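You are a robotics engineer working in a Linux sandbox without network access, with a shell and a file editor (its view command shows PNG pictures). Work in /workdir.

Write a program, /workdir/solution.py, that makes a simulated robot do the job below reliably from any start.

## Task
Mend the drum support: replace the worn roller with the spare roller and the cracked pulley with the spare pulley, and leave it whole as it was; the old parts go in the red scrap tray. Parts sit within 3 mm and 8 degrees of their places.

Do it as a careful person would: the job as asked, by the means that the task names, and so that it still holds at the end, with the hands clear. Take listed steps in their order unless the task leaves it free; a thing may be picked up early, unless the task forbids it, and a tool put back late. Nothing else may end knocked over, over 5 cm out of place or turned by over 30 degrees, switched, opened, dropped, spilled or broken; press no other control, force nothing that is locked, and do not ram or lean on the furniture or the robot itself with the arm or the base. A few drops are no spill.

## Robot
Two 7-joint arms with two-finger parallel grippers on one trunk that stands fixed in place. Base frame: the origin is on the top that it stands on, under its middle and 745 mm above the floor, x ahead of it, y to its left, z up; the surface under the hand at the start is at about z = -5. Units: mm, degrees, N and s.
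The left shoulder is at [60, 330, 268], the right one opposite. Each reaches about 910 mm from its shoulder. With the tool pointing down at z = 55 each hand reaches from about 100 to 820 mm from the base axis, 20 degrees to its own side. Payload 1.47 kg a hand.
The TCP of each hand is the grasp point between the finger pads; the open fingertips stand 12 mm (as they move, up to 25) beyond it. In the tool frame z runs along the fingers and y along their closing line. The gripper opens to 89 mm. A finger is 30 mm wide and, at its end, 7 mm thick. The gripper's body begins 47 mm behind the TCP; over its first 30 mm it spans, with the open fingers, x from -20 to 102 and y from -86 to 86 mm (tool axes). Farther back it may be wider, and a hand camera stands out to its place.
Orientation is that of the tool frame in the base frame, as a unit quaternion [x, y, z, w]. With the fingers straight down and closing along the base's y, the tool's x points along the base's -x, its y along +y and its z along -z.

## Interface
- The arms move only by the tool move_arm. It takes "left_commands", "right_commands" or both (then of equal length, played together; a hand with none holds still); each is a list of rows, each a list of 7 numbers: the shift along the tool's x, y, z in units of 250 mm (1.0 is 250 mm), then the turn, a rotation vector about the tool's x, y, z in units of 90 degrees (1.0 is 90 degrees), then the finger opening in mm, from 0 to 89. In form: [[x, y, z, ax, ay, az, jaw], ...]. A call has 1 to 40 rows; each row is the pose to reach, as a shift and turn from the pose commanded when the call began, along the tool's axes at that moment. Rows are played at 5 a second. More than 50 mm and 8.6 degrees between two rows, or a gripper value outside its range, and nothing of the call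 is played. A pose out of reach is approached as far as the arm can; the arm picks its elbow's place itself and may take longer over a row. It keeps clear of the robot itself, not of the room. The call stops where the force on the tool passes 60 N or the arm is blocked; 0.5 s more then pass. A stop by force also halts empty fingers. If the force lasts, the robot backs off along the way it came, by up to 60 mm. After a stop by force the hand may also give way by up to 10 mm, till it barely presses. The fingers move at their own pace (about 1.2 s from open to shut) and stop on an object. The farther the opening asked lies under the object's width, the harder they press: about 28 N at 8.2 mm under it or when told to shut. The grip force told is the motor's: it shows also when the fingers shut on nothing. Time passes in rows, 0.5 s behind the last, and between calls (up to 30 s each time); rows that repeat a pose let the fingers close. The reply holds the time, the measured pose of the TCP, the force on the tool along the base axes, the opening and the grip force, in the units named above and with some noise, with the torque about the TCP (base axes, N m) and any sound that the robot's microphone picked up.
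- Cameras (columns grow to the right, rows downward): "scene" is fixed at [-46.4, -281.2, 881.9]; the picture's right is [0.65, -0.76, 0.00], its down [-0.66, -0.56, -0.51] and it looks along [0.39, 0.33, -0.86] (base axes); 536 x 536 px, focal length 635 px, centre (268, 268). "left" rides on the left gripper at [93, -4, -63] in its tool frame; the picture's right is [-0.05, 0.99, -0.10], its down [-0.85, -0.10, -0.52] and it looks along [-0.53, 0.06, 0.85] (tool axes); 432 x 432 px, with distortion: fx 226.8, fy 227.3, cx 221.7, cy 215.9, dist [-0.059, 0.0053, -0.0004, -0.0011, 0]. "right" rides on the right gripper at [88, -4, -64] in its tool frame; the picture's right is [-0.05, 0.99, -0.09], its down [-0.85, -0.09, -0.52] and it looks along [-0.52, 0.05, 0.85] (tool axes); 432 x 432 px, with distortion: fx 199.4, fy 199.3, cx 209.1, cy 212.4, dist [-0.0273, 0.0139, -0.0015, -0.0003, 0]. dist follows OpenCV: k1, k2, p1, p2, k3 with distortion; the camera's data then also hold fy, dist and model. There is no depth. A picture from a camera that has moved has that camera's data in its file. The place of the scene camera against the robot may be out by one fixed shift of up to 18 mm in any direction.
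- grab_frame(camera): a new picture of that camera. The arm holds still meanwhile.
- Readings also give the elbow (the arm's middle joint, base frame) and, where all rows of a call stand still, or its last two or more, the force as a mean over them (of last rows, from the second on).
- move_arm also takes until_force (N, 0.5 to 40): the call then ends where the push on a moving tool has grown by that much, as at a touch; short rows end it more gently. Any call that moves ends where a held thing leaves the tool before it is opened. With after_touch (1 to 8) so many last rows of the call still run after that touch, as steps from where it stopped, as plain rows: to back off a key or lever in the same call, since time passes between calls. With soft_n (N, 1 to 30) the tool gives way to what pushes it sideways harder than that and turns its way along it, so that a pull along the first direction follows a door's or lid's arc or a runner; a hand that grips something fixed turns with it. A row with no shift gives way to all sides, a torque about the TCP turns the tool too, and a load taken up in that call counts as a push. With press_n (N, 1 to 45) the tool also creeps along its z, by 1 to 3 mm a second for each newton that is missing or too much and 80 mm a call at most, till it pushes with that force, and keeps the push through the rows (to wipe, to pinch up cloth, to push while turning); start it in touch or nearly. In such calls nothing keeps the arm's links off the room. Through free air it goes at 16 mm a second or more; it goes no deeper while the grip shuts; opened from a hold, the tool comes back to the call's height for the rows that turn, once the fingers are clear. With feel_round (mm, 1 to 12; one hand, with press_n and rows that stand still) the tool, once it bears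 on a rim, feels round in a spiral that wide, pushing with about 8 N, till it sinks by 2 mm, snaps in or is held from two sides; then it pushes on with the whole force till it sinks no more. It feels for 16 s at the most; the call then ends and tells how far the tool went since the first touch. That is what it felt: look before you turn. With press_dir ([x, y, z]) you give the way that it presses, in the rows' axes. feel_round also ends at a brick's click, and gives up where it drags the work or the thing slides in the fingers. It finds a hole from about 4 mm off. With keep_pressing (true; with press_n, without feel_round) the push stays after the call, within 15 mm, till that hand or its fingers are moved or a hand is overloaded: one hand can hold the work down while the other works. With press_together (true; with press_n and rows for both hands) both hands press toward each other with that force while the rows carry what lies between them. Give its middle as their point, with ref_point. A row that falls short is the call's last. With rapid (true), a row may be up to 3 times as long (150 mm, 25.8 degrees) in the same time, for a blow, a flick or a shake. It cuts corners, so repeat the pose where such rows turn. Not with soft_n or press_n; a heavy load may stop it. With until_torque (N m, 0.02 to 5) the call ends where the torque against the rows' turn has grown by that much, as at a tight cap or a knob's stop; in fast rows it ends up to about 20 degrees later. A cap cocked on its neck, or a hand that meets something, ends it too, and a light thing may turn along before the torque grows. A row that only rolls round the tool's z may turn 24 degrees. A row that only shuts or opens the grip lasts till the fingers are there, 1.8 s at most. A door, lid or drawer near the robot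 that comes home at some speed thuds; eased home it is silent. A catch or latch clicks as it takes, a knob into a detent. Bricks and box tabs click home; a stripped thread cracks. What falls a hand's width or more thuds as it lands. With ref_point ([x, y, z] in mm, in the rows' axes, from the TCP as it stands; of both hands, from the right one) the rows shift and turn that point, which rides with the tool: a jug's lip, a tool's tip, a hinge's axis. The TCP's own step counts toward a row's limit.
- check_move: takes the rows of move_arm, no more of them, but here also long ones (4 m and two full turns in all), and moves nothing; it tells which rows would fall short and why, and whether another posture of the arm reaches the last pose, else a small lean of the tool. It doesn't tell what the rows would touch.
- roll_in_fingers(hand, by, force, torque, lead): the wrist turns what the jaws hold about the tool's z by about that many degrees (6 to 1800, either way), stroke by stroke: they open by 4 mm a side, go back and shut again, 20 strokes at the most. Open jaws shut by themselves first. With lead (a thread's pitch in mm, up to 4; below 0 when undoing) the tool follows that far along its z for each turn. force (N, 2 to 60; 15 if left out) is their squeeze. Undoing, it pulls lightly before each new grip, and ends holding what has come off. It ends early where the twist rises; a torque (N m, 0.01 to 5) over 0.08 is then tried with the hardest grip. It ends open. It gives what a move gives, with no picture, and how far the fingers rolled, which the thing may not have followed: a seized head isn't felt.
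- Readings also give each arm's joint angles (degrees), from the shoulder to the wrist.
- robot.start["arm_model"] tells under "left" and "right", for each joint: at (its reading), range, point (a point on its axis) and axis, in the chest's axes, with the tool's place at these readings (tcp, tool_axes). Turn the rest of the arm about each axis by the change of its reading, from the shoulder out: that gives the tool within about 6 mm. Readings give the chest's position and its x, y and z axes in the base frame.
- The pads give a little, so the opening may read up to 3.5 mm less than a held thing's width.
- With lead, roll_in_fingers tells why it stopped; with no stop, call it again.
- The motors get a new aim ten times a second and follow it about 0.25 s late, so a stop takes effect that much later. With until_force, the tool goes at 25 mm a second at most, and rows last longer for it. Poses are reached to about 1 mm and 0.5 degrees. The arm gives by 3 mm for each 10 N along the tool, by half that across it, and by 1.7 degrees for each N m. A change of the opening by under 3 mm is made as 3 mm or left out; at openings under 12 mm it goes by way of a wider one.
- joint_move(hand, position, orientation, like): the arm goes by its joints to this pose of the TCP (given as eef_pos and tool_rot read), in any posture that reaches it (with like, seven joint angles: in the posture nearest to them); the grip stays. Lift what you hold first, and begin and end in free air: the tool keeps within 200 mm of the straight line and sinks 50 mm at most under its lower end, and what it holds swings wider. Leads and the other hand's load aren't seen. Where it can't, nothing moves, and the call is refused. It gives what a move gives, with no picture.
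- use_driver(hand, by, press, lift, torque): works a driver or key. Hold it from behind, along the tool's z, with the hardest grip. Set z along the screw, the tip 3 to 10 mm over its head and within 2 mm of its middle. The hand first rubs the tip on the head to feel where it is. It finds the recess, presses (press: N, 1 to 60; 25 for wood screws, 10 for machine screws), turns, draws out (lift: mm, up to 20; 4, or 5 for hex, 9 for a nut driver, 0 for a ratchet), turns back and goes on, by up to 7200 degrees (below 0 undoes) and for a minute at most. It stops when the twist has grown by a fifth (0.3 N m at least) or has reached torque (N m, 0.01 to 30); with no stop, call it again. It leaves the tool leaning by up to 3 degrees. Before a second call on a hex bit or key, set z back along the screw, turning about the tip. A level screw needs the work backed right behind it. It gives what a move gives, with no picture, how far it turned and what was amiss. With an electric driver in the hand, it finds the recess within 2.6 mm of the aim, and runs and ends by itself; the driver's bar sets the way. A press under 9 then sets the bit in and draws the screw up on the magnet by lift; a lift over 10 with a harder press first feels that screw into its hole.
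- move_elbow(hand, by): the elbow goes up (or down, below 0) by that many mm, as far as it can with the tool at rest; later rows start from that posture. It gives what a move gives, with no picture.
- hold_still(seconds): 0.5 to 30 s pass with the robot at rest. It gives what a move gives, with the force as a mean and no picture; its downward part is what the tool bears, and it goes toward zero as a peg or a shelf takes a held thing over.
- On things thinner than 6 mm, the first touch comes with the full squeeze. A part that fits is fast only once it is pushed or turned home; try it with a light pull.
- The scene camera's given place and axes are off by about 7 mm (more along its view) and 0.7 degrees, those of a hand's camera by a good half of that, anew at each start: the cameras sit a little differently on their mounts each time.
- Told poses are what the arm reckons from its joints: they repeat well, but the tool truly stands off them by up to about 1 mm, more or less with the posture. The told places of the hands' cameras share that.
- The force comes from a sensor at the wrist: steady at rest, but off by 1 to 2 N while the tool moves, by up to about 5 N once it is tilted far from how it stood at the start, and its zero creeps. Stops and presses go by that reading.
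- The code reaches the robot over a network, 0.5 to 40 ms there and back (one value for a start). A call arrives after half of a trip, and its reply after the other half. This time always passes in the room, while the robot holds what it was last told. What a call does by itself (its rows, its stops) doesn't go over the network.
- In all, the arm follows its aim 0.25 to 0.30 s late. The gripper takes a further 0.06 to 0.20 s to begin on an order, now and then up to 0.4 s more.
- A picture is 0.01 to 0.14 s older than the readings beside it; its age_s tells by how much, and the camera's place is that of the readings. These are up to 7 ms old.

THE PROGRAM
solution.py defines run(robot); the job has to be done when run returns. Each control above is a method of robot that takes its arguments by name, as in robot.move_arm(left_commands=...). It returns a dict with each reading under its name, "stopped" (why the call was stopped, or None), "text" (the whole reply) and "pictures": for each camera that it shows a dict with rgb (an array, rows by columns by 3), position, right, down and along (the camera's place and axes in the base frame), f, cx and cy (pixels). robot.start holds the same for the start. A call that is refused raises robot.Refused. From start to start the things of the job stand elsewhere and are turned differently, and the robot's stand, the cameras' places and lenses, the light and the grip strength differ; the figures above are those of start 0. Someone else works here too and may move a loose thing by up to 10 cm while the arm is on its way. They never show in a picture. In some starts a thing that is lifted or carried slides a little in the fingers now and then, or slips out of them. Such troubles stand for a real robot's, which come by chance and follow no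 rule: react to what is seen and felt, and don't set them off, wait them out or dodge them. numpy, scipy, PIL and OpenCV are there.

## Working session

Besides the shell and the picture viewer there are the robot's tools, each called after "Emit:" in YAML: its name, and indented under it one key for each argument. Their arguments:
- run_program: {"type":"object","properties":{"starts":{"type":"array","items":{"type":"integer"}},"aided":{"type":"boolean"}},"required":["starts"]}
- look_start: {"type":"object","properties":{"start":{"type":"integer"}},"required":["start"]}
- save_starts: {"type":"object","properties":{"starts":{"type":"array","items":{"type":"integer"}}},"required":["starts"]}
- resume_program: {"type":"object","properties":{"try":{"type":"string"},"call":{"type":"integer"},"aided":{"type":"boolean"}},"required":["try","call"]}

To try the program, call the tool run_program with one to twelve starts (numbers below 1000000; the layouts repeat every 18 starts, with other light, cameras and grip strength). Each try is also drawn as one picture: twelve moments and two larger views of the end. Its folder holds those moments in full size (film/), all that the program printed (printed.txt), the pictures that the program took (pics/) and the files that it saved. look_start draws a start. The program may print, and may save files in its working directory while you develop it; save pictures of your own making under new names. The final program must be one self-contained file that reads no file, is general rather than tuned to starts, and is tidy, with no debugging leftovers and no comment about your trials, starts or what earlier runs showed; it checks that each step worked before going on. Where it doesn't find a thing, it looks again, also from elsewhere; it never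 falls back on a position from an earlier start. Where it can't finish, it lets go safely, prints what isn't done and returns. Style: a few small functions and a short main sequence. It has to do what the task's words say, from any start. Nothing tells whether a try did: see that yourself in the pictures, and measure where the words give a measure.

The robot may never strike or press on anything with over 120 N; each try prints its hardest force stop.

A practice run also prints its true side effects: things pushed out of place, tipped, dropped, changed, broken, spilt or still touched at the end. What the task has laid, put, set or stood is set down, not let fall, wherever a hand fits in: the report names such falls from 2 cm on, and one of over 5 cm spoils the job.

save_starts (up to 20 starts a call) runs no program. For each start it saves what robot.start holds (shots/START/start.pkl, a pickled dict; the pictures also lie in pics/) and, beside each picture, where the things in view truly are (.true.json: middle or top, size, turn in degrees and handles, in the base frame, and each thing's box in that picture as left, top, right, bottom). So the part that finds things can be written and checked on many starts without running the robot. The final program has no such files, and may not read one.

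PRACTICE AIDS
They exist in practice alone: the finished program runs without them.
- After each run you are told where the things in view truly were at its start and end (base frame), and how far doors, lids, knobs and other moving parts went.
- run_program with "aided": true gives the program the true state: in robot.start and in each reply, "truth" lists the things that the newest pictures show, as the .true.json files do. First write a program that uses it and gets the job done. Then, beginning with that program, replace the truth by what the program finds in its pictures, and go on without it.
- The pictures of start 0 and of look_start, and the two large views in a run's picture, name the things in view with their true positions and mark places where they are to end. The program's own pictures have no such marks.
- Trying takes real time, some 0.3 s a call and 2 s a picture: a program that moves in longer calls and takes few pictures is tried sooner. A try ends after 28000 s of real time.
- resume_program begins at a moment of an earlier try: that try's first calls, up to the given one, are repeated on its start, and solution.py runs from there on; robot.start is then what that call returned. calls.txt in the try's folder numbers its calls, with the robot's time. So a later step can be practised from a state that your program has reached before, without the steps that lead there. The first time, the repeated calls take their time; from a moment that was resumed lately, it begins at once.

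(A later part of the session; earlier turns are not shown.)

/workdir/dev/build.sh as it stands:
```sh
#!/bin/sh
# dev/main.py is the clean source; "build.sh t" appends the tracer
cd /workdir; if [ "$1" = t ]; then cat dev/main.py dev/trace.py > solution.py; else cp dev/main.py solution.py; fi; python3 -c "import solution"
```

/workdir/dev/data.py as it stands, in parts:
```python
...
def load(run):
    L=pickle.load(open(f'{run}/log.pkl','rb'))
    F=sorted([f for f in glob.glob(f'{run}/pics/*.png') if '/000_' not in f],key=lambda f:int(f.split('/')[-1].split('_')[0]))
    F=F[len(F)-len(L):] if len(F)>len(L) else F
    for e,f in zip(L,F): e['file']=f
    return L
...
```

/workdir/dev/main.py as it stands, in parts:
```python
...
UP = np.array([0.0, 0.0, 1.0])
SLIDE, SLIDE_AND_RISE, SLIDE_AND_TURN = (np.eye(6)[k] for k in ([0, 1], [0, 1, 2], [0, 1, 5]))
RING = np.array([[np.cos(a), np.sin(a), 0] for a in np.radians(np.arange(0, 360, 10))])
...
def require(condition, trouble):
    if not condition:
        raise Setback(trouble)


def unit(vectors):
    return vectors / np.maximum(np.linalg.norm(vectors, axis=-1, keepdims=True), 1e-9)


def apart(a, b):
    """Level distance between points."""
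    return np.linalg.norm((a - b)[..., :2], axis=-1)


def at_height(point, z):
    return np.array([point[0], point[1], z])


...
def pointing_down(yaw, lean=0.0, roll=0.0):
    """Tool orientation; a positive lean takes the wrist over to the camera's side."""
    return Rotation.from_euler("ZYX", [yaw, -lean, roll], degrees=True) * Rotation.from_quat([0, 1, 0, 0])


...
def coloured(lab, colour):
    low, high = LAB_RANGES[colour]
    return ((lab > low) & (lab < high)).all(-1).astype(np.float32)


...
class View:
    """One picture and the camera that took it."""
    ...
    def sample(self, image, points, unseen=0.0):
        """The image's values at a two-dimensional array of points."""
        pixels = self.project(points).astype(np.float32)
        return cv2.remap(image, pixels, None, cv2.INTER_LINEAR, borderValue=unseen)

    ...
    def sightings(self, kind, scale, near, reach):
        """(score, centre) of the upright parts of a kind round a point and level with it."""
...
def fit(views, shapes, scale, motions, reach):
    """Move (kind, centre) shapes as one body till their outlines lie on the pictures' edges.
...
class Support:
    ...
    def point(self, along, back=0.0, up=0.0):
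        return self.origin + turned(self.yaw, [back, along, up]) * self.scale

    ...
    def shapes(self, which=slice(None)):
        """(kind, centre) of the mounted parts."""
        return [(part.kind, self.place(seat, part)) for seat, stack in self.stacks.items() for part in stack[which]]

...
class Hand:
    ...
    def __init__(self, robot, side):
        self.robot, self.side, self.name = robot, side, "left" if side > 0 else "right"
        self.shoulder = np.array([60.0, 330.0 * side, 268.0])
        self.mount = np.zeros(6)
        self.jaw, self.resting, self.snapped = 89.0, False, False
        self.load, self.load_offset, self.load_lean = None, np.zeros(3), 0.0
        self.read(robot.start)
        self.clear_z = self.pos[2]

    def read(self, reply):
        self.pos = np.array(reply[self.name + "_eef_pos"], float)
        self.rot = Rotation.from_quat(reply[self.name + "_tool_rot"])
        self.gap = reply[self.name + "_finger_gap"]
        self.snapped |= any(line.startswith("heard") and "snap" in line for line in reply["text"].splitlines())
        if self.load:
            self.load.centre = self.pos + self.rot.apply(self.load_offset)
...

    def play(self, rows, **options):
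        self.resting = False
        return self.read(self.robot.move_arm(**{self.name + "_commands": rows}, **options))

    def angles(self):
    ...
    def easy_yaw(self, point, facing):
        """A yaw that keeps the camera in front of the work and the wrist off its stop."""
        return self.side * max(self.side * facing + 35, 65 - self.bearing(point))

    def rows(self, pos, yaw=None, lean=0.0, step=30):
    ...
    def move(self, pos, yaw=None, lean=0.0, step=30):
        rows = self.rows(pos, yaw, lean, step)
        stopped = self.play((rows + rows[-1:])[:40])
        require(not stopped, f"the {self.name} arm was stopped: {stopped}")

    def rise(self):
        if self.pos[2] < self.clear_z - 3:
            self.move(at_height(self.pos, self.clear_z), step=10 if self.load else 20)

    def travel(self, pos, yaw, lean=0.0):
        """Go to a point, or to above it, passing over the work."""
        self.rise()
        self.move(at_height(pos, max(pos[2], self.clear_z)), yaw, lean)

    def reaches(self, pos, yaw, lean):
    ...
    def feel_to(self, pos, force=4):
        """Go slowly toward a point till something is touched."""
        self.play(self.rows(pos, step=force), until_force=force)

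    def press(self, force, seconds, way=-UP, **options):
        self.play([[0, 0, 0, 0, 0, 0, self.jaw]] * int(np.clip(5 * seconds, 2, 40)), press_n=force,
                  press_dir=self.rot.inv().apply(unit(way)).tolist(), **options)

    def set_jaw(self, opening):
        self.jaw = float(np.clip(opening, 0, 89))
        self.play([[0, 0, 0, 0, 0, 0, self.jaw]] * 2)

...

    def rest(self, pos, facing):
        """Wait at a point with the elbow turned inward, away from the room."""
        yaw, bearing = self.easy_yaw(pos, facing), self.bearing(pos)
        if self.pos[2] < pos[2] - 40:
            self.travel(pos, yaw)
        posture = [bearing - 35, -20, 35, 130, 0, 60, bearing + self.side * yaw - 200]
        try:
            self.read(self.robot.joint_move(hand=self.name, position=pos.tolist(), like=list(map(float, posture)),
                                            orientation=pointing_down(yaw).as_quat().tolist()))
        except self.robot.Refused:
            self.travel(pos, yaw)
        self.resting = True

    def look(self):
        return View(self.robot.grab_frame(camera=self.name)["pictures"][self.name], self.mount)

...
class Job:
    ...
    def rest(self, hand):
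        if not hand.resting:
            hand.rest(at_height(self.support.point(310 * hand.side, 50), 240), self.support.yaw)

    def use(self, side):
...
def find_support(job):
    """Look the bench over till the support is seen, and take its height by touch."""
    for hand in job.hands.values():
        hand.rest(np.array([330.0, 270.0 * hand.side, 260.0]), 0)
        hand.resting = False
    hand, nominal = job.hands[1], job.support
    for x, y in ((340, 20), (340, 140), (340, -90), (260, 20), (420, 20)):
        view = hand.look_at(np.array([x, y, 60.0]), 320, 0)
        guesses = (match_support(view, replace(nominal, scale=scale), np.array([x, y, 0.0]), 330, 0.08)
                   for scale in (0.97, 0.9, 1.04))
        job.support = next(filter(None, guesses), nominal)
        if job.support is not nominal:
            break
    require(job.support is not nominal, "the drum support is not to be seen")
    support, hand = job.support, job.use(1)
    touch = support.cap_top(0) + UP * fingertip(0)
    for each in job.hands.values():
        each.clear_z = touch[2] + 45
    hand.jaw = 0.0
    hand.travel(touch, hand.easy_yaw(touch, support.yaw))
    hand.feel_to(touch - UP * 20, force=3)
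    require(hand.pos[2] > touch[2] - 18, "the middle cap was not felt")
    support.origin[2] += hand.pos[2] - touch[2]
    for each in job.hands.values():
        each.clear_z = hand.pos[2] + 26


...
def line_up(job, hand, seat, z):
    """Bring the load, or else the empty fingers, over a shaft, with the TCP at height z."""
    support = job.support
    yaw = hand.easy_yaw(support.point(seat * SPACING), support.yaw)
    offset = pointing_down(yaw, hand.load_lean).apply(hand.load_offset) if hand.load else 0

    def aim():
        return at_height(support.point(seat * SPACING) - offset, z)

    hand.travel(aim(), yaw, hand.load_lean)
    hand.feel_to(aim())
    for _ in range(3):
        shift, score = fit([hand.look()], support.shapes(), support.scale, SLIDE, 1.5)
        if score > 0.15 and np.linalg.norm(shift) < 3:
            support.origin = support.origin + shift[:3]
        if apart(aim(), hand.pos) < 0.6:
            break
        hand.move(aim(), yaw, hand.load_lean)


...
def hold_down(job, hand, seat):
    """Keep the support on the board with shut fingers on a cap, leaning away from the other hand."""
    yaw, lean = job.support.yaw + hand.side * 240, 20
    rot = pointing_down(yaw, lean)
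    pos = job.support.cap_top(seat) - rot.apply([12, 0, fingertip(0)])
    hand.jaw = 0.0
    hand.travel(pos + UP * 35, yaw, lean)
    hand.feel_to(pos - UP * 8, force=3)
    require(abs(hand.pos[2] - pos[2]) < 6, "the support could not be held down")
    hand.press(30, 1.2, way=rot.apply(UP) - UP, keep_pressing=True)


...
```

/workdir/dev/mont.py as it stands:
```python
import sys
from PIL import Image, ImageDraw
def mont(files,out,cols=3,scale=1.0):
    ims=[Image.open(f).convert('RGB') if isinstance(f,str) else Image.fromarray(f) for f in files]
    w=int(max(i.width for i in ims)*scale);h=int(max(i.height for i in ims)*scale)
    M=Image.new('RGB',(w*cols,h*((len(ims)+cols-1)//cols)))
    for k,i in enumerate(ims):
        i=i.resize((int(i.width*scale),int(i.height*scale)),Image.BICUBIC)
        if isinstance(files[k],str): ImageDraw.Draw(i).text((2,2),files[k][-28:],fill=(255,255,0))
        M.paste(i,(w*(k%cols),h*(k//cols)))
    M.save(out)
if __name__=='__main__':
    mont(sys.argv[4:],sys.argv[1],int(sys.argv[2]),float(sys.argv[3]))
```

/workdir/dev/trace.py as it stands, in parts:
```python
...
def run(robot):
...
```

View /workdir/runs/013_start36/film.png

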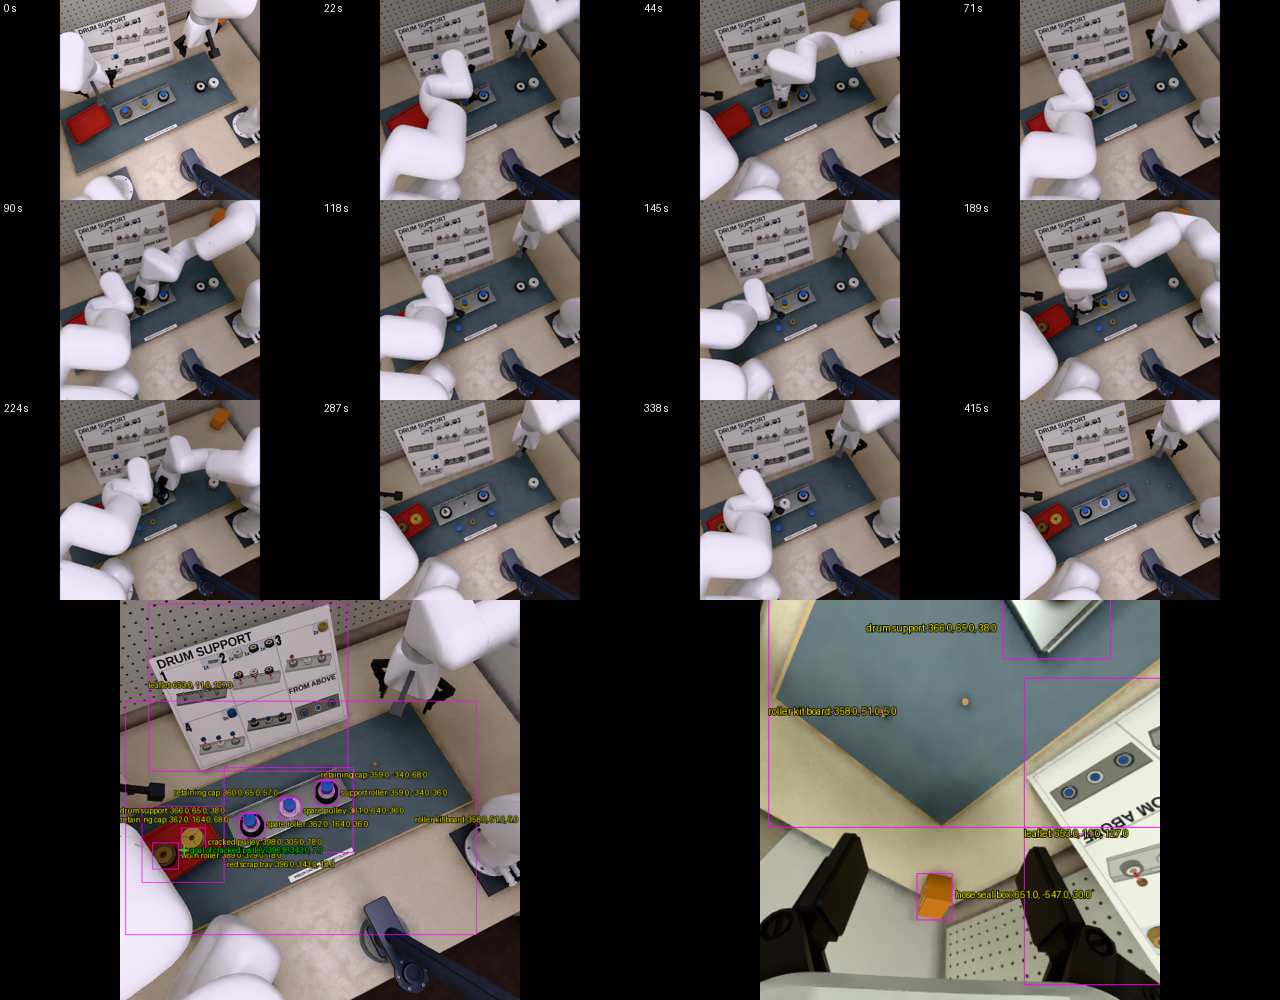

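```bash
cd /workdir && cat > dev/tr.py <<'E'
import sys,pickle,numpy as np,glob
np.set_printoptions(suppress=True,precision=1,linewidth=220)
def extra(r): return [l[:90] for l in r['text'].split('\n') if not l.startswith(('left_','right_','chest','clock','left joints','right joints','head pan')) and 'as much as was asked' not in l and l]
def side(e):
    k=e['kw'];return k.get('hand') or k.get('camera') or ('left' if 'left_commands' in k else 'right')
def show(L,a,b,pat=''):
    for i,e in enumerate(L[a:b],a+1):
        if pat not in e['where']:continue
        r=e['r'];s=side(e);o={k:v for k,v in e['kw'].items() if k in('until_force','press_n','feel_round')}
        if s+'_eef_pos' in r: print(i,'>'.join(e['where'].split('>')[-2:]),s[0],np.array(r[s+'_eef_pos']),'F',np.array(r[s+'_force']),'g',r[s+'_finger_gap'],o or '',[x[:60] for x in extra(r)] or '')
        else: print(i,'>'.join(e['where'].split('>')[-3:]),s[0],e['sup'][0],round(e['sup'][1],2),extra(r)[:1] if e['call']=='check_move' else '')
def summary(run):
    L=pickle.load(open(run+'/trace.pkl','rb'));R=[e for e in L if 'left_elbow' in e['r']][2:]
    J=lambda s,k:np.array([e['r'][s+'_joint angles'][k] for e in R])
    o=f"{run[5:]} cpu{L[-1]['cpu']-L[0]['cpu']:.0f} elb {max(e['r']['left_elbow'][1] for e in R):.0f}/{min(e['r']['right_elbow'][1] for e in R):.0f} j6 {J('left',5).min():.0f}/{J('right',5).min():.0f} j7 {abs(J('left',6)).max():.0f}/{abs(J('right',6)).max():.0f}"
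    o+=' feel'+str([i+1 for i,e in enumerate(L) if 'feel_round' in e['kw']])+' slide'+str([i+1 for i,e in enumerate(L) if e['kw'].get('soft_n')==1])
    o+=' heard '+' '.join(l[7:]+str(e['kw'].get('press_n','')) for e in L for l in e['r']['text'].split('\n') if l.startswith('heard'))
    F=[(np.hypot(*e['r'][s+'_force'][:2]),i+1) for i,e in enumerate(L) if 'left_force' in e['r'] for s in('left','right')]
    o+=' side %.0f@%d'%max(F)
    print(o)
    for i,e in enumerate(L):
        x=[l for l in extra(e['r']) if any(w in l for w in('short','leant','blocked','left the tool','force stop','clear of'))]
        if x and e['call']!='check_move':print('   ',i+1,e['where'][-40:],x)
if __name__=='__main__':
    if len(sys.argv)==2:
        for r in sorted(glob.glob(f'runs/{sys.argv[1]}*')):summary(r)
    else: show(pickle.load(open(glob.glob(f'runs/{sys.argv[1]}')[0]+'/trace.pkl','rb')),int(sys.argv[2])-1,int(sys.argv[3]),*sys.argv[4:])
E
python3 dev/tr.py 013; python3 dev/tr.py 013_start36 42 66; python3 dev/tr.py 013_start36 1 300 thread | grep -v look_at | head -32
```

```text
013_start36 cpu18 elb 332/-522 j6 23/22 j7 137/132 feel[127] slide[] heard pop pop snap snap side 16@56
42 travel>move l [274.9  70.2 192.5] F [0.4 0.7 0.4] g 88.8  
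43 park>look_at>look l [359.7  64.3   4.6] -0.72 
44 travel>move l [384.6  82.2 150.1] F [-0.2 -0.3  0.5] g 88.8  
45 locate_support>look_at>look l [359.7  64.3   4.6] -0.72 
46 travel>move l [360.8 162.2 117.4] F [ 0.1 -0.4  0.4] g 41.6  
47 line_up>feel_to l [362.3 162.5 117.2] F [-0.4  0.   0.1] g 41.6 {'until_force': 4} 
48 take_off>line_up>look l [360.1  64.2   4.6] -0.73 
49 line_up>move l [360.  162.8 118.7] F [0.3 0.6 0.5] g 41.6  
50 take_off>line_up>look l [359.7  64.3   4.6] -0.73 
51 line_up>move l [361.  162.3 117.6] F [0.4 0.  0.1] g 41.6  
52 take_off>line_up>look l [359.8  64.4   4.6] -0.73 
53 travel>move r [357.4  67.2 129.4] F [-0.2 -0.4  0.3] g 0.0  
54 hold_down>feel_to r [358.9  66.8  95.1] F [-0.7 -0.8  1.4] g 0.0 {'until_force': 3} 
55 hold_down>press r [358.7  67.2  94.2] F [ -7.  -14.   28.2] g 0.0 {'press_n': 30} 
56 grip>feel_to l [360.8 162.6  84.6] F [0.2 0.1 0.1] g 41.6 {'until_force': 5} 
57 grip>set_jaw l [360.6 162.8  84.7] F [-0.3  0.4  0.4] g 29.3  
58 take_off>grip>look l [359.7  64.3   4.6] -0.73 
59 take_off>move l [361.  163.3  99. ] F [-0.1  0.1 -0.2] g 29.3  ['heard: pop']
60 rise>move r [356.8  68.7 106.3] F [-0.3 -0.5  0.1] g 0.0  
61 travel>move r [ 404.6 -241.   241. ] F [-0.3 -0.1  0.1] g 0.0  
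62 rest>rest r [ 404.7 -241.6  240.1] F [-0.1 -0.4  0. ] g 0.0  
63 rise>move l [360.9 163.  117.1] F [ 0.3 -0.2  0.1] g 29.3  
64 travel>move l [269.8 139.8 117.7] F [ 0.  -0.3  0.3] g 29.3  
65 set_down>feel_to l [269.2 139.6  30. ] F [ 0.5  0.2 -0.2] g 29.3 {'until_force': 4} 
66 release>set_jaw l [269.1 139.6  30. ] F [ 0.1 -0.2  0.1] g 39.6  
119 travel>move r [383.6  47.9 148.8] F [-0.1 -0.3 -0.8] g 57.3  
121 travel>move r [361.5 161.9 117.2] F [-0.1 -0.3 -0.7] g 57.3  
122 line_up>feel_to r [361.5 163.  105. ] F [-0.1 -0.3 -0.8] g 57.3 {'until_force': 4} 
123 thread>line_up>look r [359.6  64.9   4.6] -0.64 
124 line_up>move r [361.8 164.8 106.7] F [ 0.  -0.1 -0.9] g 57.3  
125 thread>line_up>look r [359.4  67.1   4.6] -0.64 
126 thread>feel_to r [361.6 164.1  95.6] F [-1.1 -1.  -0.7] g 57.3 {'until_force': 4} 
127 thread>press r [360.3 164.1  49.5] F [ 0.  -0.2  0.5] g 57.3 {'press_n': 8, 'feel_round': 5} ['the right tool went since the first touch: [-1.2, -0.2, -46.', 'stopped in row 2 (right hand): it sank and bears again, or i']
128 release>set_jaw r [360.3 164.1  49.4] F [-0.2 -0.3  0.1] g 67.2  
129 rise>move r [360.6 163.7 117.8] F [-0.2 -0.3 -0.1] g 67.2  
192 travel>move r [384.8  47.7 149.4] F [-0.3 -0.3 -0.4] g 50.8  
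194 travel>move r [360.6  63.8 118.1] F [-0.4 -0.2 -0.3] g 50.8  
195 line_up>feel_to r [361.4  64.3  95.3] F [-0.3 -0.3 -0.3] g 50.8 {'until_force': 4} 
196 thread>line_up>look r [360.3  64.8   4.6] -0.6 
197 line_up>move r [360.4  64.6  96.9] F [-0.5 -0.2 -0.5] g 50.8  
198 thread>line_up>look r [359.4  65.    4.6] -0.6 
199 thread>feel_to r [360.4  64.9  50.5] F [-0.6 -0.6  0.6] g 50.8 {'until_force': 4} 
200 release>set_jaw r [360.4  65.   50.5] F [-0.5 -0.4  0.1] g 60.8  
201 rise>move r [359.6  64.5 117.9] F [-0.4 -0.2  0.2] g 60.8  
216 travel>move l [384.   82.1 149.4] F [ 0.8 -0.6 -0.1] g 24.4  
218 travel>move l [358.7 162.5 117.3] F [ 0.1 -0.1  0.6] g 24.4  
219 line_up>feel_to l [360.7 162.  108.9] F [0.2 0.  0.3] g 24.4 {'until_force': 4} 
220 thread>line_up>look l [360.1  64.5   4.6] -0.59 
221 line_up>move l [359.5 162.9 108.7] F [ 0.  -0.8  0.5] g 24.4  
222 thread>line_up>look l [360.   64.9   4.6] -0.59 
223 thread>feel_to l [359.8 162.9  74.1] F [-0.1 -0.2  1. ] g 24.4 {'until_force': 4} 
224 release>set_jaw l [359.8 162.9  74. ] F [ 0.1 -0.2  0.4] g 34.4  
225 rise>move l [359.9 162.5 117.6] F [ 0.3 -0.4  0.7] g 34.4  
238 travel>move l [384.5  80.5 149.3] F [ 0.3 -0.3  0.6] g 29.3  
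240 travel>move l [360.1 163.7 118.4] F [ 0.6 -0.1  0.6] g 29.3  
241 line_up>feel_to l [361.9 163.3 108.4] F [ 0.4 -0.5  0.6] g 29.3 {'until_force': 4} 
242 thread>line_up>look l [360.4  64.7   4.6] -0.52 
```

```bash
cd /workdir && python3 - <<'E'
import sys; sys.path[:0]=['dev']
from tr import *
from scipy.spatial.transform import Rotation as Rot
L=pickle.load(open('runs/013_start36/trace.pkl','rb'))
for i,e in enumerate(L[:165]):
    r=e['r']
    if side(e)=='right' and 'right_elbow' in r and ('travel' in e['where'] or e['call']=='joint_move'): print(i+1,e['where'][-32:],np.array(r['right_elbow']),np.array(r['right_joint angles']))
# tracking error
for s in('left','right'):
    cmd=None;out=[]
    for i,e in enumerate(L):
        r=e['r']
        if side(e)!=s or s+'_eef_pos' not in r:continue
        p=np.array(r[s+'_eef_pos']);R=Rot.from_quat(r[s+'_tool_rot'])
        if e['call']=='joint_move':cmd=(np.array(e['kw']['position']),Rot.from_quat(e['kw']['orientation']))
        elif r['stopped'] or 'press_n' in e['kw']:cmd=None
        elif cmd:
            w=np.array(e['kw'][s+'_commands'][-1]);cmd=(cmd[0]+cmd[1].apply(w[:3]*250),cmd[1]*Rot.from_rotvec(w[3:6]*90,degrees=True))
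        if cmd and s=='left' and (40<i<75): print(i+1,e['where'][-22:],p-cmd[0],(R*cmd[1].inv()).as_rotvec(degrees=True).round(2))
E
```

```text
2 un_code>survey>find_support>rest [ -96.2 -298.1  520.2] [  -6.6  -42.    14.7  145.9   10.3   75.4 -125.5]
6 urvey>find_support>use>rest>rest [ -11.  -286.9  554.1] [ -14.9  -24.8   26.3  136.3   11.5   66.7 -125.1]
26 ey>calibrate>look_at>travel>move [ 120.9 -286.2  556. ] [ -0.1   6.2  56.2 104.8  -5.4  71.8 -86.4]
28 ey>calibrate>look_at>travel>move [ 135.2 -279.9  551.9] [  8.6   9.   46.7 118.4  -7.5  55.7   4.8]
30 ey>calibrate>look_at>travel>move [ 139.9 -268.1  547.9] [ 19.3  10.8  37.2 119.   -8.3  52.4  87. ]
32 ey>calibrate>look_at>travel>move [ 167.9 -265.   537.9] [ 16.3  16.3  38.4 119.6 -13.7  48.5  88.5]
34 ey>calibrate>look_at>travel>move [ 184. -279.  534.] [  4.9  19.2  50.4 119.7 -19.4  49.4   7.2]
36 ey>calibrate>look_at>travel>move [ 225.1 -306.   513.9] [ -8.7  28.9  66.8 118.6 -33.3  54.1 -68.1]
38 ey>calibrate>look_at>travel>move [ 211.1 -316.9  524. ] [-14.3  25.9  71.1 116.5 -29.1  58.  -73.1]
40 park>use>rest>rest>travel>move [  85.1 -522.1  493.9] [-95.4  45.7 124.5 134.2 -37.   78.8 -81.9]
41 park>use>rest>rest [ -13.  -286.9  553.1] [ -15.1  -25.2   25.9  136.7   11.6   66.7 -125.2]
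53 e>take_off>hold_down>travel>move [ 177.9 -305.9  540.1] [-10.7  17.1  59.4 126.7   7.1  38.4 101.9]
60 e_off>rest>rest>travel>rise>move [ 192.9 -302.   533. ] [ -6.8  20.1  55.5 127.6   4.7  34.8 102.8]
61 e>take_off>rest>rest>travel>move [ -14.1 -287.9  553.2] [ -14.1  -25.2   25.2  136.8   11.4   66.6 -125. ]
62 park>take>take_off>rest>rest [ -13.  -292.1  554. ] [ -12.4  -24.8   23.7  136.9   10.5   66.3 -124.1]
107 >find>search>look_at>travel>move [ -81.9 -296.8  528.1] [  -4.9  -38.4   22.7  141.9   14.7   74.9 -124.4]
109 nt>take>find>look_at>travel>move [ -36.9 -296.9  546.9] [  -8.2  -29.4   21.4  155.8   12.7   52.4 -131.9]
112 mount>take>pick_up>travel>move [ -57.8 -244.   528. ] [-21.4 -35.9  44.2 160.6  31.3  51.4 -49.3]
119 cate_support>look_at>travel>move [ 193.  -302.   533.1] [ -8.1  20.9  62.  116.9 -22.6  55.2 -78.9]
121 mount>thread>line_up>travel>move [ 246.  -229.1  478.1] [ 17.5  38.2  50.7  97.8 -33.4  60.4 -65. ]
130 mount>look_at>travel>move [ 242.9 -246.1  487. ] [ 12.9  35.6  51.2  96.5 -30.4  62.6 -71.4]
132 park>use>rest>rest>travel>move [ -19.9 -258.9  546. ] [ -25.5  -28.6   35.3  136.6   16.9   68.2 -129.5]
133 park>use>rest>rest [ -12.1 -285.9  552.9] [ -15.3  -25.    26.6  136.5   11.7   66.8 -125.2]
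143 e>take_off>hold_down>travel>move [  32.  -224.   545.1] [-47.2 -20.9  80.3 135.7  50.   58.4  61.8]
150 e_off>rest>rest>travel>rise>move [  52.9 -221.9  545. ] [-57.1 -18.3  92.7 137.1  51.4  52.4  60.2]
151 e>take_off>rest>rest>travel>move [ -14.1 -288.   553.1] [ -14.4  -25.3   25.6  136.8   11.4   66.6 -125.2]
152 park>take>take_off>rest>rest [ -12.  -292.2  554. ] [ -12.5  -24.6   24.   136.8   10.4   66.2 -124.3]
42 rk>look_at>travel>move [-0.6 -0.6 -0.3] [ 0.2  0.1 -0.1]
44 rt>look_at>travel>move [-0.1  0.7 -0. ] [ 0.   0.1 -0.2]
46 ff>line_up>travel>move [-0.4  0.3 -0.2] [-0.1  0.2  0. ]
47 ke_off>line_up>feel_to [ 0.5  0.1 -0.7] [-0.1  0.2  0. ]
49 >take_off>line_up>move [-0.4  0.2  0.3] [0.1 0.  0.1]
51 >take_off>line_up>move [-0.4 -0.3  0.2] [ 0.1 -0.1  0.1]
56 >take_off>grip>feel_to [-0.5 -0.4  0.3] [ 0.1 -0.2  0.1]
57 >take_off>grip>set_jaw [-0.7 -0.2  0.4] [ 0.2 -0.1  0.1]
59 ark>take>take_off>move [-0.3  0.2  0.7] [ 0.1 -0.2  0.1]
63 park>take>rise>move [-0.5 -0.1  0.1] [ 0.1 -0.1  0.1]
64 k>set_down>travel>move [-0.3  0.2 -0.1] [-0.1 -0.2  0.1]
```

```bash
cd /workdir && python3 - <<'E'
s=open('dev/main.py').read()
def rep(a,b):
    global s
    assert s.count(a)==1,(s.count(a),a)
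    s=s.replace(a,b)
rep('''        self.read(robot.start)
        self.clear_z = self.pos[2]

    def read(self, reply):
        self.pos = np.array(reply[self.name + "_eef_pos"], float)
''','''        self.read(robot.start)
        self.clear_z = 200.0   # from this height on, the fingers pass over the work

    def read(self, reply, aim=None):
        """Take in a reply; a position that was aimed at and reached steadies the reading."""
        self.pos = np.array(reply[self.name + "_eef_pos"], float)
        if aim is not None and not reply["stopped"] and np.linalg.norm(aim - self.pos) < 2:
            self.pos += 0.6 * (aim - self.pos)
''')
rep('''    def play(self, rows, **options):
        self.resting = False
        return self.read(self.robot.move_arm(**{self.name + "_commands": rows}, **options))
''','''    def play(self, rows, aim=None, **options):
        self.resting = False
        return self.read(self.robot.move_arm(**{self.name + "_commands": rows}, **options), aim)
''')
rep("stopped = self.play((rows + rows[-1:])[:40])","stopped = self.play((rows + rows[-1:])[:40], pos)")
rep('''    def rise(self):
        if self.pos[2] < self.clear_z - 3:
            self.move(at_height(self.pos, self.clear_z), step=10 if self.load else 20)
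''','''    def rise(self, more=0):
        if self.pos[2] < self.clear_z + more - 3:
            self.move(at_height(self.pos, self.clear_z + more), step=10 if self.load else 20)

    def swing(self, pos, yaw, lean=0.0):
        """Go a long way by the joints, into a posture with the elbow inward, away from the room."""
        bearing, tuck = self.bearing(pos), 35 * (apart(pos, self.shoulder) < 400)
        posture = [bearing - tuck, -20, tuck, 130, 0, 60, bearing + self.side * yaw - 190]
        self.rise(40)
        try:
            reply = self.robot.joint_move(hand=self.name, position=pos.tolist(), like=list(map(float, posture)),
                                          orientation=pointing_down(yaw, lean).as_quat().tolist())
        except self.robot.Refused:
            return self.move(pos, yaw, lean, step=10)
        require(not self.read(reply, pos), f"the {self.name} arm was stopped: {reply['stopped']}")
''')
rep('''        self.rise()
        self.move(at_height(pos, max(pos[2], self.clear_z)), yaw, lean)
''','''        if apart(pos, self.pos) > 115:
            self.swing(at_height(pos, max(pos[2], self.clear_z + 40)), yaw, lean)
        self.rise()
        self.move(at_height(pos, max(pos[2], self.clear_z)), yaw, lean)
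''')
rep("self.play(self.rows(pos, step=force), until_force=force)","self.play(self.rows(pos, step=force), pos, until_force=force)")
rep("self.play([[0, 0, 0, 0, 0, 0, self.jaw]] * 2)","self.play([[0, 0, 0, 0, 0, 0, self.jaw]] * 2, self.pos)")
a=s.index("    def rest(self, pos, facing):");b=s.index("    def look(self):")
s=s[:a]+s[b:]
rep('''            hand.rest(at_height(self.support.point(310 * hand.side, 50), 240), self.support.yaw)
''','''            pos = at_height(self.support.point(310 * hand.side, 50), 240)
            hand.swing(pos, hand.easy_yaw(pos, self.support.yaw), hand.load_lean)
            hand.resting = True
''')
rep('''        hand.rest(np.array([330.0, 270.0 * hand.side, 260.0]), 0)
        hand.resting = False
''','''        hand.swing(np.array([330.0, 270.0 * hand.side, 260.0]), 50 * hand.side)
''')
rep('''    hand.feel_to(aim())
    for _ in range(3):
        shift, score = fit([hand.look()], support.shapes(), support.scale, SLIDE, 1.5)
        if score > 0.15 and np.linalg.norm(shift) < 3:
            support.origin = support.origin + shift[:3]
        if apart(aim(), hand.pos) < 0.6:
            break
        hand.move(aim(), yaw, hand.load_lean)
''','''    hand.feel_to(aim())
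    shift, score = fit([hand.look()], support.shapes(), support.scale, SLIDE, 1.5)
    if score > 0.15 and np.linalg.norm(shift) < 3:
        support.origin = support.origin + shift[:3]
    hand.move(aim(), yaw, hand.load_lean)
''')
rep("hand.press(30, 1.2, way=rot.apply(UP) - UP, keep_pressing=True)","hand.press(30, 1.6, soft_n=2, keep_pressing=True)")
rep('''    def press(self, force, seconds, way=-UP, **options):''','''    def press(self, force, seconds, **options):''')
rep("self.rot.inv().apply(unit(way)).tolist()","self.rot.inv().apply(-UP).tolist()")
open('dev/main.py','w').write(s)
E
dev/build.sh t
```

```text
(no output)
```

Emit:
run_program:
  starts: [7,10,8,19]
  aided: true

```text
start 7: the program ran to its end; ended at 447 s after 321 calls; force stops 0; side effects: none; picture: runs/014_start7/film.png
truly, at the start (base frame, mm): spare roller middle [247.0, -223.0, 14.0], turned -124.0 degrees; support roller middle [308.0, -15.0, 34.0], turned -102.0 degrees; spare pulley middle [191.0, -266.0, 14.0], turned 115.0 degrees; thrust collar middle [345.0, 167.0, 50.0], turned -102.0 degrees; thrust collar middle [308.0, -15.0, 50.0], turned -102.0 degrees; retaining cap middle [345.0, 167.0, 64.0], turned -102.0 degrees; retaining cap middle [308.0, -15.0, 64.0], turned -102.0 degrees; retaining cap middle [326.0, 76.0, 54.0], turned -102.0 degrees; worn roller middle [345.0, 167.0, 34.0], turned -102.0 degrees; cracked pulley middle [326.0, 76.0, 34.0], turned -102.0 degrees; scrap top [413.0, 334.0, 8.0], turned 68.0 degrees; drum support middle [332.0, 75.0, 36.0], turned -102.0 degrees; red scrap tray middle [413.0, 334.0, 19.0], turned 68.0 degrees; roller kit board middle [321.0, 85.0, 5.0], turned -105.0 degrees; leaflet middle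 [595.0, -12.0, 128.0], turned -110.0 degrees
truly, at the end (base frame, mm): spare roller middle [346.0, 166.0, 34.0], turned -121.0 degrees; support roller middle [308.0, -15.0, 34.0], turned -102.0 degrees; spare pulley middle [326.0, 76.0, 34.0], turned -94.0 degrees; thrust collar middle [345.0, 166.0, 50.0], turned -102.0 degrees; thrust collar middle [308.0, -15.0, 50.0], turned -102.0 degrees; retaining cap middle [345.0, 167.0, 64.0], turned -101.0 degrees; retaining cap middle [308.0, -15.0, 64.0], turned -101.0 degrees; retaining cap middle [327.0, 76.0, 54.0], turned -102.0 degrees; worn roller middle [399.0, 302.0, 18.0], turned -24.0 degrees; cracked pulley middle [427.0, 369.0, 18.0], turned -12.0 degrees; scrap top [413.0, 334.0, 8.0], turned 68.0 degrees; red scrap tray middle [413.0, 334.0, 19.0], turned 68.0 degrees; drum support middle [332.0, 75.0, 36.0], turned -102.0 degrees; roller kit board middle [321.0, 85.0, 5.0], turned -105.0 degrees; leaflet middle [595.0, -12.0, 128.0], turned -110.0 degrees; hose seal box middle [497.0, -553.0, 24.0], turned -52.0 degrees
Setback in the step 'fit the spare roller': it was not between the fingers.
Setback in the step 'fit the spare roller': the right arm was stopped: stopped in row 16 (right hand): the arm was blocked (forearm on something outside); the commanded pose is now the measured one.
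Setback in the step 'fit the spare roller': the right arm was stopped: stopped in row 5 (right hand): the arm was blocked (forearm on something outside); the commanded pose is now the measured one.
Setback in the step 'fit the spare roller': the right arm was stopped: stopped in row 4 (right hand): the arm was blocked (forearm on something outside); the commanded pose is now the measured one.
The drum support is mended.

start 10: the program ran to its end; ended at 454 s after 319 calls; force stops 0; side effects: none; picture: runs/014_start10/film.png
truly, at the start (base frame, mm): spare roller middle [475.0, -269.0, 15.0], turned 177.0 degrees; support roller middle [410.0, -57.0, 36.0], turned -79.0 degrees; spare pulley middle [506.0, -197.0, 15.0], turned -25.0 degrees; thrust collar middle [410.0, -57.0, 52.0], turned -79.0 degrees; retaining cap middle [373.0, 131.0, 67.0], turned -79.0 degrees; retaining cap middle [410.0, -57.0, 67.0], turned -79.0 degrees; retaining cap middle [392.0, 37.0, 57.0], turned -79.0 degrees; worn roller middle [373.0, 131.0, 36.0], turned -79.0 degrees; cracked pulley middle [392.0, 37.0, 36.0], turned -79.0 degrees; scrap top [359.0, 306.0, 8.0], turned 107.0 degrees; drum support middle [397.0, 38.0, 38.0], turned -79.0 degrees; red scrap tray middle [359.0, 306.0, 18.0], turned 107.0 degrees; roller kit board middle [384.0, 39.0, 6.0], turned -79.0 degrees; leaflet middle [662.0, 114.0, 129.0], turned -78.0 degrees
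truly, at the end (base frame, mm): spare roller middle [374.0, 131.0, 36.0], turned -120.0 degrees; support roller middle [410.0, -57.0, 36.0], turned -79.0 degrees; spare pulley middle [392.0, 37.0, 36.0], turned -1.0 degrees; retaining cap middle [374.0, 131.0, 67.0], turned -78.0 degrees; retaining cap middle [410.0, -57.0, 67.0], turned -79.0 degrees; retaining cap middle [392.0, 37.0, 57.0], turned -80.0 degrees; worn roller middle [345.0, 343.0, 19.0], turned 28.0 degrees; cracked pulley middle [368.0, 273.0, 19.0], turned -62.0 degrees; scrap top [359.0, 306.0, 8.0], turned 107.0 degrees; red scrap tray middle [359.0, 306.0, 18.0], turned 107.0 degrees; drum support middle [398.0, 38.0, 38.0], turned -79.0 degrees; roller kit board middle [384.0, 39.0, 6.0], turned -79.0 degrees; leaflet middle [662.0, 114.0, 129.0], turned -78.0 degrees
The drum support is mended.

start 8: the program ran to its end; ended at 489 s after 350 calls; force stops 0; side effects: none; picture: runs/014_start8/film.png
truly, at the start (base frame, mm): spare roller middle [297.0, -308.0, 18.0], turned 123.0 degrees; support roller middle [363.0, 1.0, 40.0], turned -99.0 degrees; spare pulley middle [355.0, -239.0, 18.0], turned -131.0 degrees; thrust collar middle [395.0, 196.0, 56.0], turned -99.0 degrees; thrust collar middle [363.0, 1.0, 56.0], turned -99.0 degrees; retaining cap middle [395.0, 196.0, 72.0], turned -99.0 degrees; retaining cap middle [363.0, 1.0, 72.0], turned -99.0 degrees; retaining cap middle [379.0, 99.0, 61.0], turned -99.0 degrees; worn roller middle [395.0, 196.0, 40.0], turned -99.0 degrees; cracked pulley middle [379.0, 99.0, 40.0], turned -99.0 degrees; scrap top [435.0, 379.0, 11.0], turned 89.0 degrees; drum support middle [385.0, 98.0, 42.0], turned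 -99.0 degrees; red scrap tray middle [435.0, 379.0, 22.0], turned 89.0 degrees; roller kit board middle [376.0, 88.0, 9.0], turned -99.0 degrees; leaflet middle [672.0, 54.0, 131.0], turned -98.0 degrees
truly, at the end (base frame, mm): spare roller middle [396.0, 195.0, 40.0], turned -102.0 degrees; support roller middle [364.0, 1.0, 40.0], turned -99.0 degrees; spare pulley middle [380.0, 98.0, 40.0], turned -127.0 degrees; thrust collar middle [364.0, 1.0, 56.0], turned -99.0 degrees; retaining cap middle [395.0, 196.0, 72.0], turned -101.0 degrees; retaining cap middle [364.0, 1.0, 72.0], turned -99.0 degrees; retaining cap middle [379.0, 98.0, 61.0], turned -99.0 degrees; worn roller middle [432.0, 341.0, 22.0], turned -9.0 degrees; cracked pulley middle [436.0, 415.0, 22.0], turned 5.0 degrees; scrap top [435.0, 379.0, 11.0], turned 89.0 degrees; red scrap tray middle [435.0, 379.0, 22.0], turned 89.0 degrees; drum support middle [385.0, 98.0, 42.0], turned -99.0 degrees; roller kit board middle [376.0, 88.0, 9.0], turned -99.0 degrees; leaflet middle [672.0, 54.0, 131.0], turned -98.0 degrees; hose seal box middle [594.0, -506.0, 30.0], turned -98.0 degrees
Setback in the step 'take the collar off': it slipped out of the fingers.
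Setback in the step 'take the collar off': it slipped out of the fingers.
The drum support is mended.

start 19: the program ran to its end; ended at 502 s after 360 calls; force stops 0; side effects: none; picture: runs/014_start19/film.png
truly, at the start (base frame, mm): spare roller middle [422.0, -286.0, 10.0], turned 118.0 degrees; support roller middle [362.0, -76.0, 31.0], turned -79.0 degrees; spare pulley middle [313.0, -291.0, 10.0], turned -32.0 degrees; thrust collar middle [327.0, 107.0, 46.0], turned -79.0 degrees; thrust collar middle [362.0, -76.0, 46.0], turned -79.0 degrees; retaining cap middle [327.0, 107.0, 61.0], turned -79.0 degrees; retaining cap middle [362.0, -76.0, 61.0], turned -79.0 degrees; retaining cap middle [344.0, 15.0, 51.0], turned -79.0 degrees; worn roller middle [327.0, 107.0, 31.0], turned -79.0 degrees; cracked pulley middle [344.0, 15.0, 31.0], turned -79.0 degrees; scrap top [327.0, 312.0, 4.0], turned 146.0 degrees; leaflet middle [624.0, 30.0, 124.0], turned -88.0 degrees; drum support middle [350.0, 16.0, 33.0], turned -79.0 degrees; roller kit board middle [333.0, 19.0, 1.0], turned -87.0 degrees; red scrap tray middle [327.0, 312.0, 14.0], turned 146.0 degrees
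truly, at the end (base frame, mm): spare roller middle [327.0, 108.0, 31.0], turned -118.0 degrees; support roller middle [362.0, -76.0, 31.0], turned -79.0 degrees; spare pulley middle [345.0, 15.0, 31.0], turned 16.0 degrees; thrust collar middle [326.0, 107.0, 46.0], turned -77.0 degrees; retaining cap middle [327.0, 107.0, 61.0], turned -80.0 degrees; retaining cap middle [362.0, -76.0, 61.0], turned -79.0 degrees; retaining cap middle [344.0, 15.0, 51.0], turned -80.0 degrees; worn roller middle [295.0, 331.0, 14.0], turned -24.0 degrees; cracked pulley middle [355.0, 291.0, 14.0], turned -23.0 degrees; scrap top [327.0, 312.0, 4.0], turned 146.0 degrees; red scrap tray middle [327.0, 312.0, 14.0], turned 146.0 degrees; drum support middle [350.0, 16.0, 33.0], turned -79.0 degrees; leaflet middle [624.0, 30.0, 124.0], turned -88.0 degrees; roller kit board middle [333.0, 19.0, 1.0], turned -87.0 degrees; hose seal box middle [697.0, -473.0, 26.0], turned -113.0 degrees
Setback in the step 'scrap the worn roller': the support is not to be seen as it should be.
Setback in the step 'scrap the worn roller': the support is not to be seen as it should be.
Setback in the step 'scrap the worn roller': the support is not to be seen as it should be.
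Setback in the step 'scrap the worn roller': the support is not to be seen as it should be.
The drum support is mended.
```

```bash
cd /workdir; python3 dev/tr.py 014
```

```text
014_start10 cpu15 elb 372/-346 j6 22/28 j7 131/128 feel[235] slide[263, 264] heard pop pop snap26 snap26 side 4@272
014_start19 cpu18 elb 383/-343 j6 21/22 j7 136/133 feel[277] slide[] heard pop pop snap38 snap38 side 4@313
014_start7 cpu16 elb 402/-391 j6 22/21 j7 130/136 feel[] slide[] heard pop pop snap snap side 3@57
    125 unt>take>find>search>look_at>travel>move ['the right forearm leant on something, up to 73 N', 'stopped in row 16 (right hand): the arm was blocked (forearm on something outside); the co']
    126 unt>take>find>search>look_at>travel>move ['the right forearm leant on something, up to 58 N', 'stopped in row 5 (right hand): the arm was blocked (forearm on something outside); the com']
    127 unt>take>find>search>look_at>travel>move ['the right forearm leant on something, up to 62 N', 'stopped in row 4 (right hand): the arm was blocked (forearm on something outside); the com']
014_start8 cpu16 elb 372/-320 j6 23/23 j7 127/130 feel[] slide[242, 327] heard pop thud pop snap26 snap38 side 4@302
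    81 park>set_down>travel>move ['stopped in row 3 (left hand): the held thing left the tool; the commanded pose is now the ']
    93 park>take>rise>move ['stopped in row 8 (left hand): the held thing left the tool; the commanded pose is now the ']
```

```bash
cd /workdir && cat >> dev/tr.py <<'E'
def load(run): return pickle.load(open(glob.glob(f'runs/{run}')[0]+'/trace.pkl','rb'))
def picfile(run,L,i):
    F=sorted([f for f in glob.glob(f'runs/{run}/pics/*.png') if '/000_' not in f],key=lambda f:int(f.split('/')[-1].split('_')[0]))
    I=[k for k,e in enumerate(L) if e['call']=='grab_frame'];F=F[len(F)-len(I):]
    return F[I.index(i-1)]
def view(run,L,i):
    import main;from PIL import Image
    e=L[i-1];s=side(e);return main.View(dict(e['r']['pics'][s],rgb=np.array(Image.open(picfile(run,L,i)).convert('RGB'))),e['mounts'][s])
E
python3 - <<'E'
import sys; sys.path[:0]=['dev']
from tr import *
from mont import mont
import main as S
L=load('014_start7')
for i,e in list(enumerate(L))[112:134]:
    r=e['r']
    if 'right_elbow' in r: print(i+1,e['where'][-26:],np.array(r['right_eef_pos']),np.array(r['right_elbow']),np.array(r['right_joint angles']))
    elif 'truth' in r: print(i+1,[t['centre'] for t in r['truth'] if t['name']=='spare roller'])
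L=load('014_start19')
I=[i+1 for i,e in enumerate(L) if e['call']=='grab_frame' and 'scrap' in e['where'] and 'locate' in e['where']]
for i in I[:3]:
    v=view('014_start19',L,i);o,y,s=L[i-1]['sup'];sup=S.Support(o,y,s,{})
    c=sup.point(100,up=32.8)
    print(i,v.sightings(S.WORN_ROLLER,s,c,60),[(S.coloured(l,'brown').mean(),np.median(l[0],0)) for r in(16,25) for l in [v.sample(v.lab,c+S.UP*11*s+S.RING[None]*r*s)]],[x[0] for x in v.sightings(S.CAP,s,sup.point(-100,up=65),60)])
mont([picfile('014_start19',L,i) for i in I[:3]],'tmp/m.png',3,.9)
E
python3 dev/tr.py 014_start10 259 268; python3 dev/tr.py 014_start8 240 243
```

```text
113 search>look_at>travel>move [ 251.2 -172.8  261.4] [-146.9 -324.   482. ] [   4.5  -53.1   25.2  148.5   19.6   82.4 -116.1]
114 [[247.0, -223.0, 14.0]]
115 e>find>look_at>travel>move [ 285.4 -247.4  151.5] [-119.  -311.9  505. ] [   0.   -46.6   20.4  165.8   17.4   60.3 -128.2]
116 [[247.0, -223.0, 14.0]]
117 [[247.0, -223.0, 14.0]]
118 t>take>pick_up>travel>move [ 247.5 -221.9  113.6] [-173. -236.  428.] [-12.9 -63.9  49.2 171.1  46.3  69.7  -4.4]
119 [[247.0, -223.0, 14.0]]
120 mount>take>pick_up>move [ 248.2 -222.7  113.7] [-169.9 -233.8  431. ] [-13.5 -63.3  48.8 171.   46.2  69.6  -5. ]
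121 >take>pick_up>grip>feel_to [ 248.8 -222.7   27.9] [ -23.8 -316.9  552.9] [  9.6 -24.5  30.7 178.4  29.8  26.1  12.1]
122 >take>pick_up>grip>set_jaw [ 248.8 -222.7   27.9] [ -23.8 -316.9  552.9] [  9.7 -24.5  30.7 178.4  29.8  26.   12.1]
123 >take>pick_up>grip>set_jaw [ 248.8 -222.7   27.8] [ -23.8 -316.9  552.9] [  9.7 -24.5  30.7 178.4  29.8  26.   12.1]
124 _run_code>rise>move [ 248.3 -222.6  114. ] [-134.9 -340.   493.1] [  9.4 -50.1  24.5 173.5  22.9  56.2  13.7]
125 search>look_at>travel>move [ 278.1 -245.   150.7] [-103.9 -389.1  509.9] [ 20.3 -45.9   1.3 167.3   0.8  58.8 -79.5]
126 search>look_at>travel>move [ 283.5 -250.1  156.7] [-101.  -389.1  511. ] [ 20.  -45.4   0.1 165.9  -0.5  59.8 -97. ]
127 search>look_at>travel>move [ 286.5 -250.4  161.7] [-100.9 -388.2  512. ] [  19.9  -45.2   -0.3  165.    -0.6   60.5 -112.5]
128 search>look_at>travel>move [ 285.5 -248.3  162.1] [-100.9 -390.9  511. ] [  20.5  -45.5   -0.4  165.2   -0.6   60.3 -113.3]
129 [[322.0, -247.0, 14.0]]
130 e>find>look_at>travel>move [ 347.5 -277.1  151.2] [ -36.1 -365.1  548.1] [  16.8  -30.1   -6.6  158.    -4.    52.2 -119.1]
131 [[322.0, -247.0, 14.0]]
132 [[322.0, -247.0, 14.0]]
133 t>take>pick_up>travel>move [ 320.9 -246.8  114. ] [ -31.8 -366.   549. ] [  20.1  -29.5   -2.8  164.6   -1.8   44.9 -113.8]
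134 [[322.0, -247.0, 14.0]]
93 [] [(np.float32(0.8055556), array([49.3,  4.1, 36.4], dtype=float32)), (np.float32(0.3611111), array([37.7,  2.8, 19.7], dtype=float32))] [np.float32(0.75770336)]
95 [] [(np.float32(0.8055556), array([45.8,  3.8, 33.7], dtype=float32)), (np.float32(0.25), array([35.6,  1.9, 19.4], dtype=float32))] [np.float32(0.8049327)]
97 [] [(np.float32(0.7777778), array([48.3,  3.8, 35. ], dtype=float32)), (np.float32(0.2777778), array([38.6,  1.9, 20.6], dtype=float32))] [np.float32(0.7100755)]
259 line_up>feel_to l [373.2 131.3 105.9] F [-0.2  0.   0.3] g 28.3 {'until_force': 4} 
260 thread>line_up>look l [390.8  36.1   4.2] 10.78 
261 line_up>move l [373.2 131.3 106. ] F [-0.3  0.2  0. ] g 28.3  
262 thread>feel_to l [373.3 131.1  85. ] F [-0.6 -0.1  0.9] g 28.3 {'until_force': 4} 
263 thread>press l [373.2 130.9  84.9] F [-0.2  0.3  4.5] g 28.3 {'press_n': 5} 
264 thread>press l [373.  130.8  84.9] F [-0.8  1.   6.3] g 28.3 {'press_n': 8} 
265 release>set_jaw l [372.9 130.8  84.9] F [-0.3  0.2  0.3] g 38.9  
266 rise>move l [371.6 131.3 112.2] F [ 0.  -0.1  0.1] g 38.9  
267 rise>move l [371.9 131.4 115.1] F [0.1 0.2 0.1] g 38.9  
268 travel>move l [373. 130. 115.] F [0.1 0.1 0. ] g 38.9  
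240 line_up>move r [377.7  97.4  99.4] F [-0.3 -0.4 -0.1] g 50.4  
241 thread>feel_to r [378.3  98.2  77.8] F [ 0.3  1.1 -0.9] g 50.4 {'until_force': 4} 
242 thread>press r [379.2  99.   54. ] F [-0.3  0.2  3. ] g 50.4 {'press_n': 5} 
243 release>set_jaw r [378.1  98.3  51.3] F [-0.3 -0.6 -0.2] g 60.5  
```

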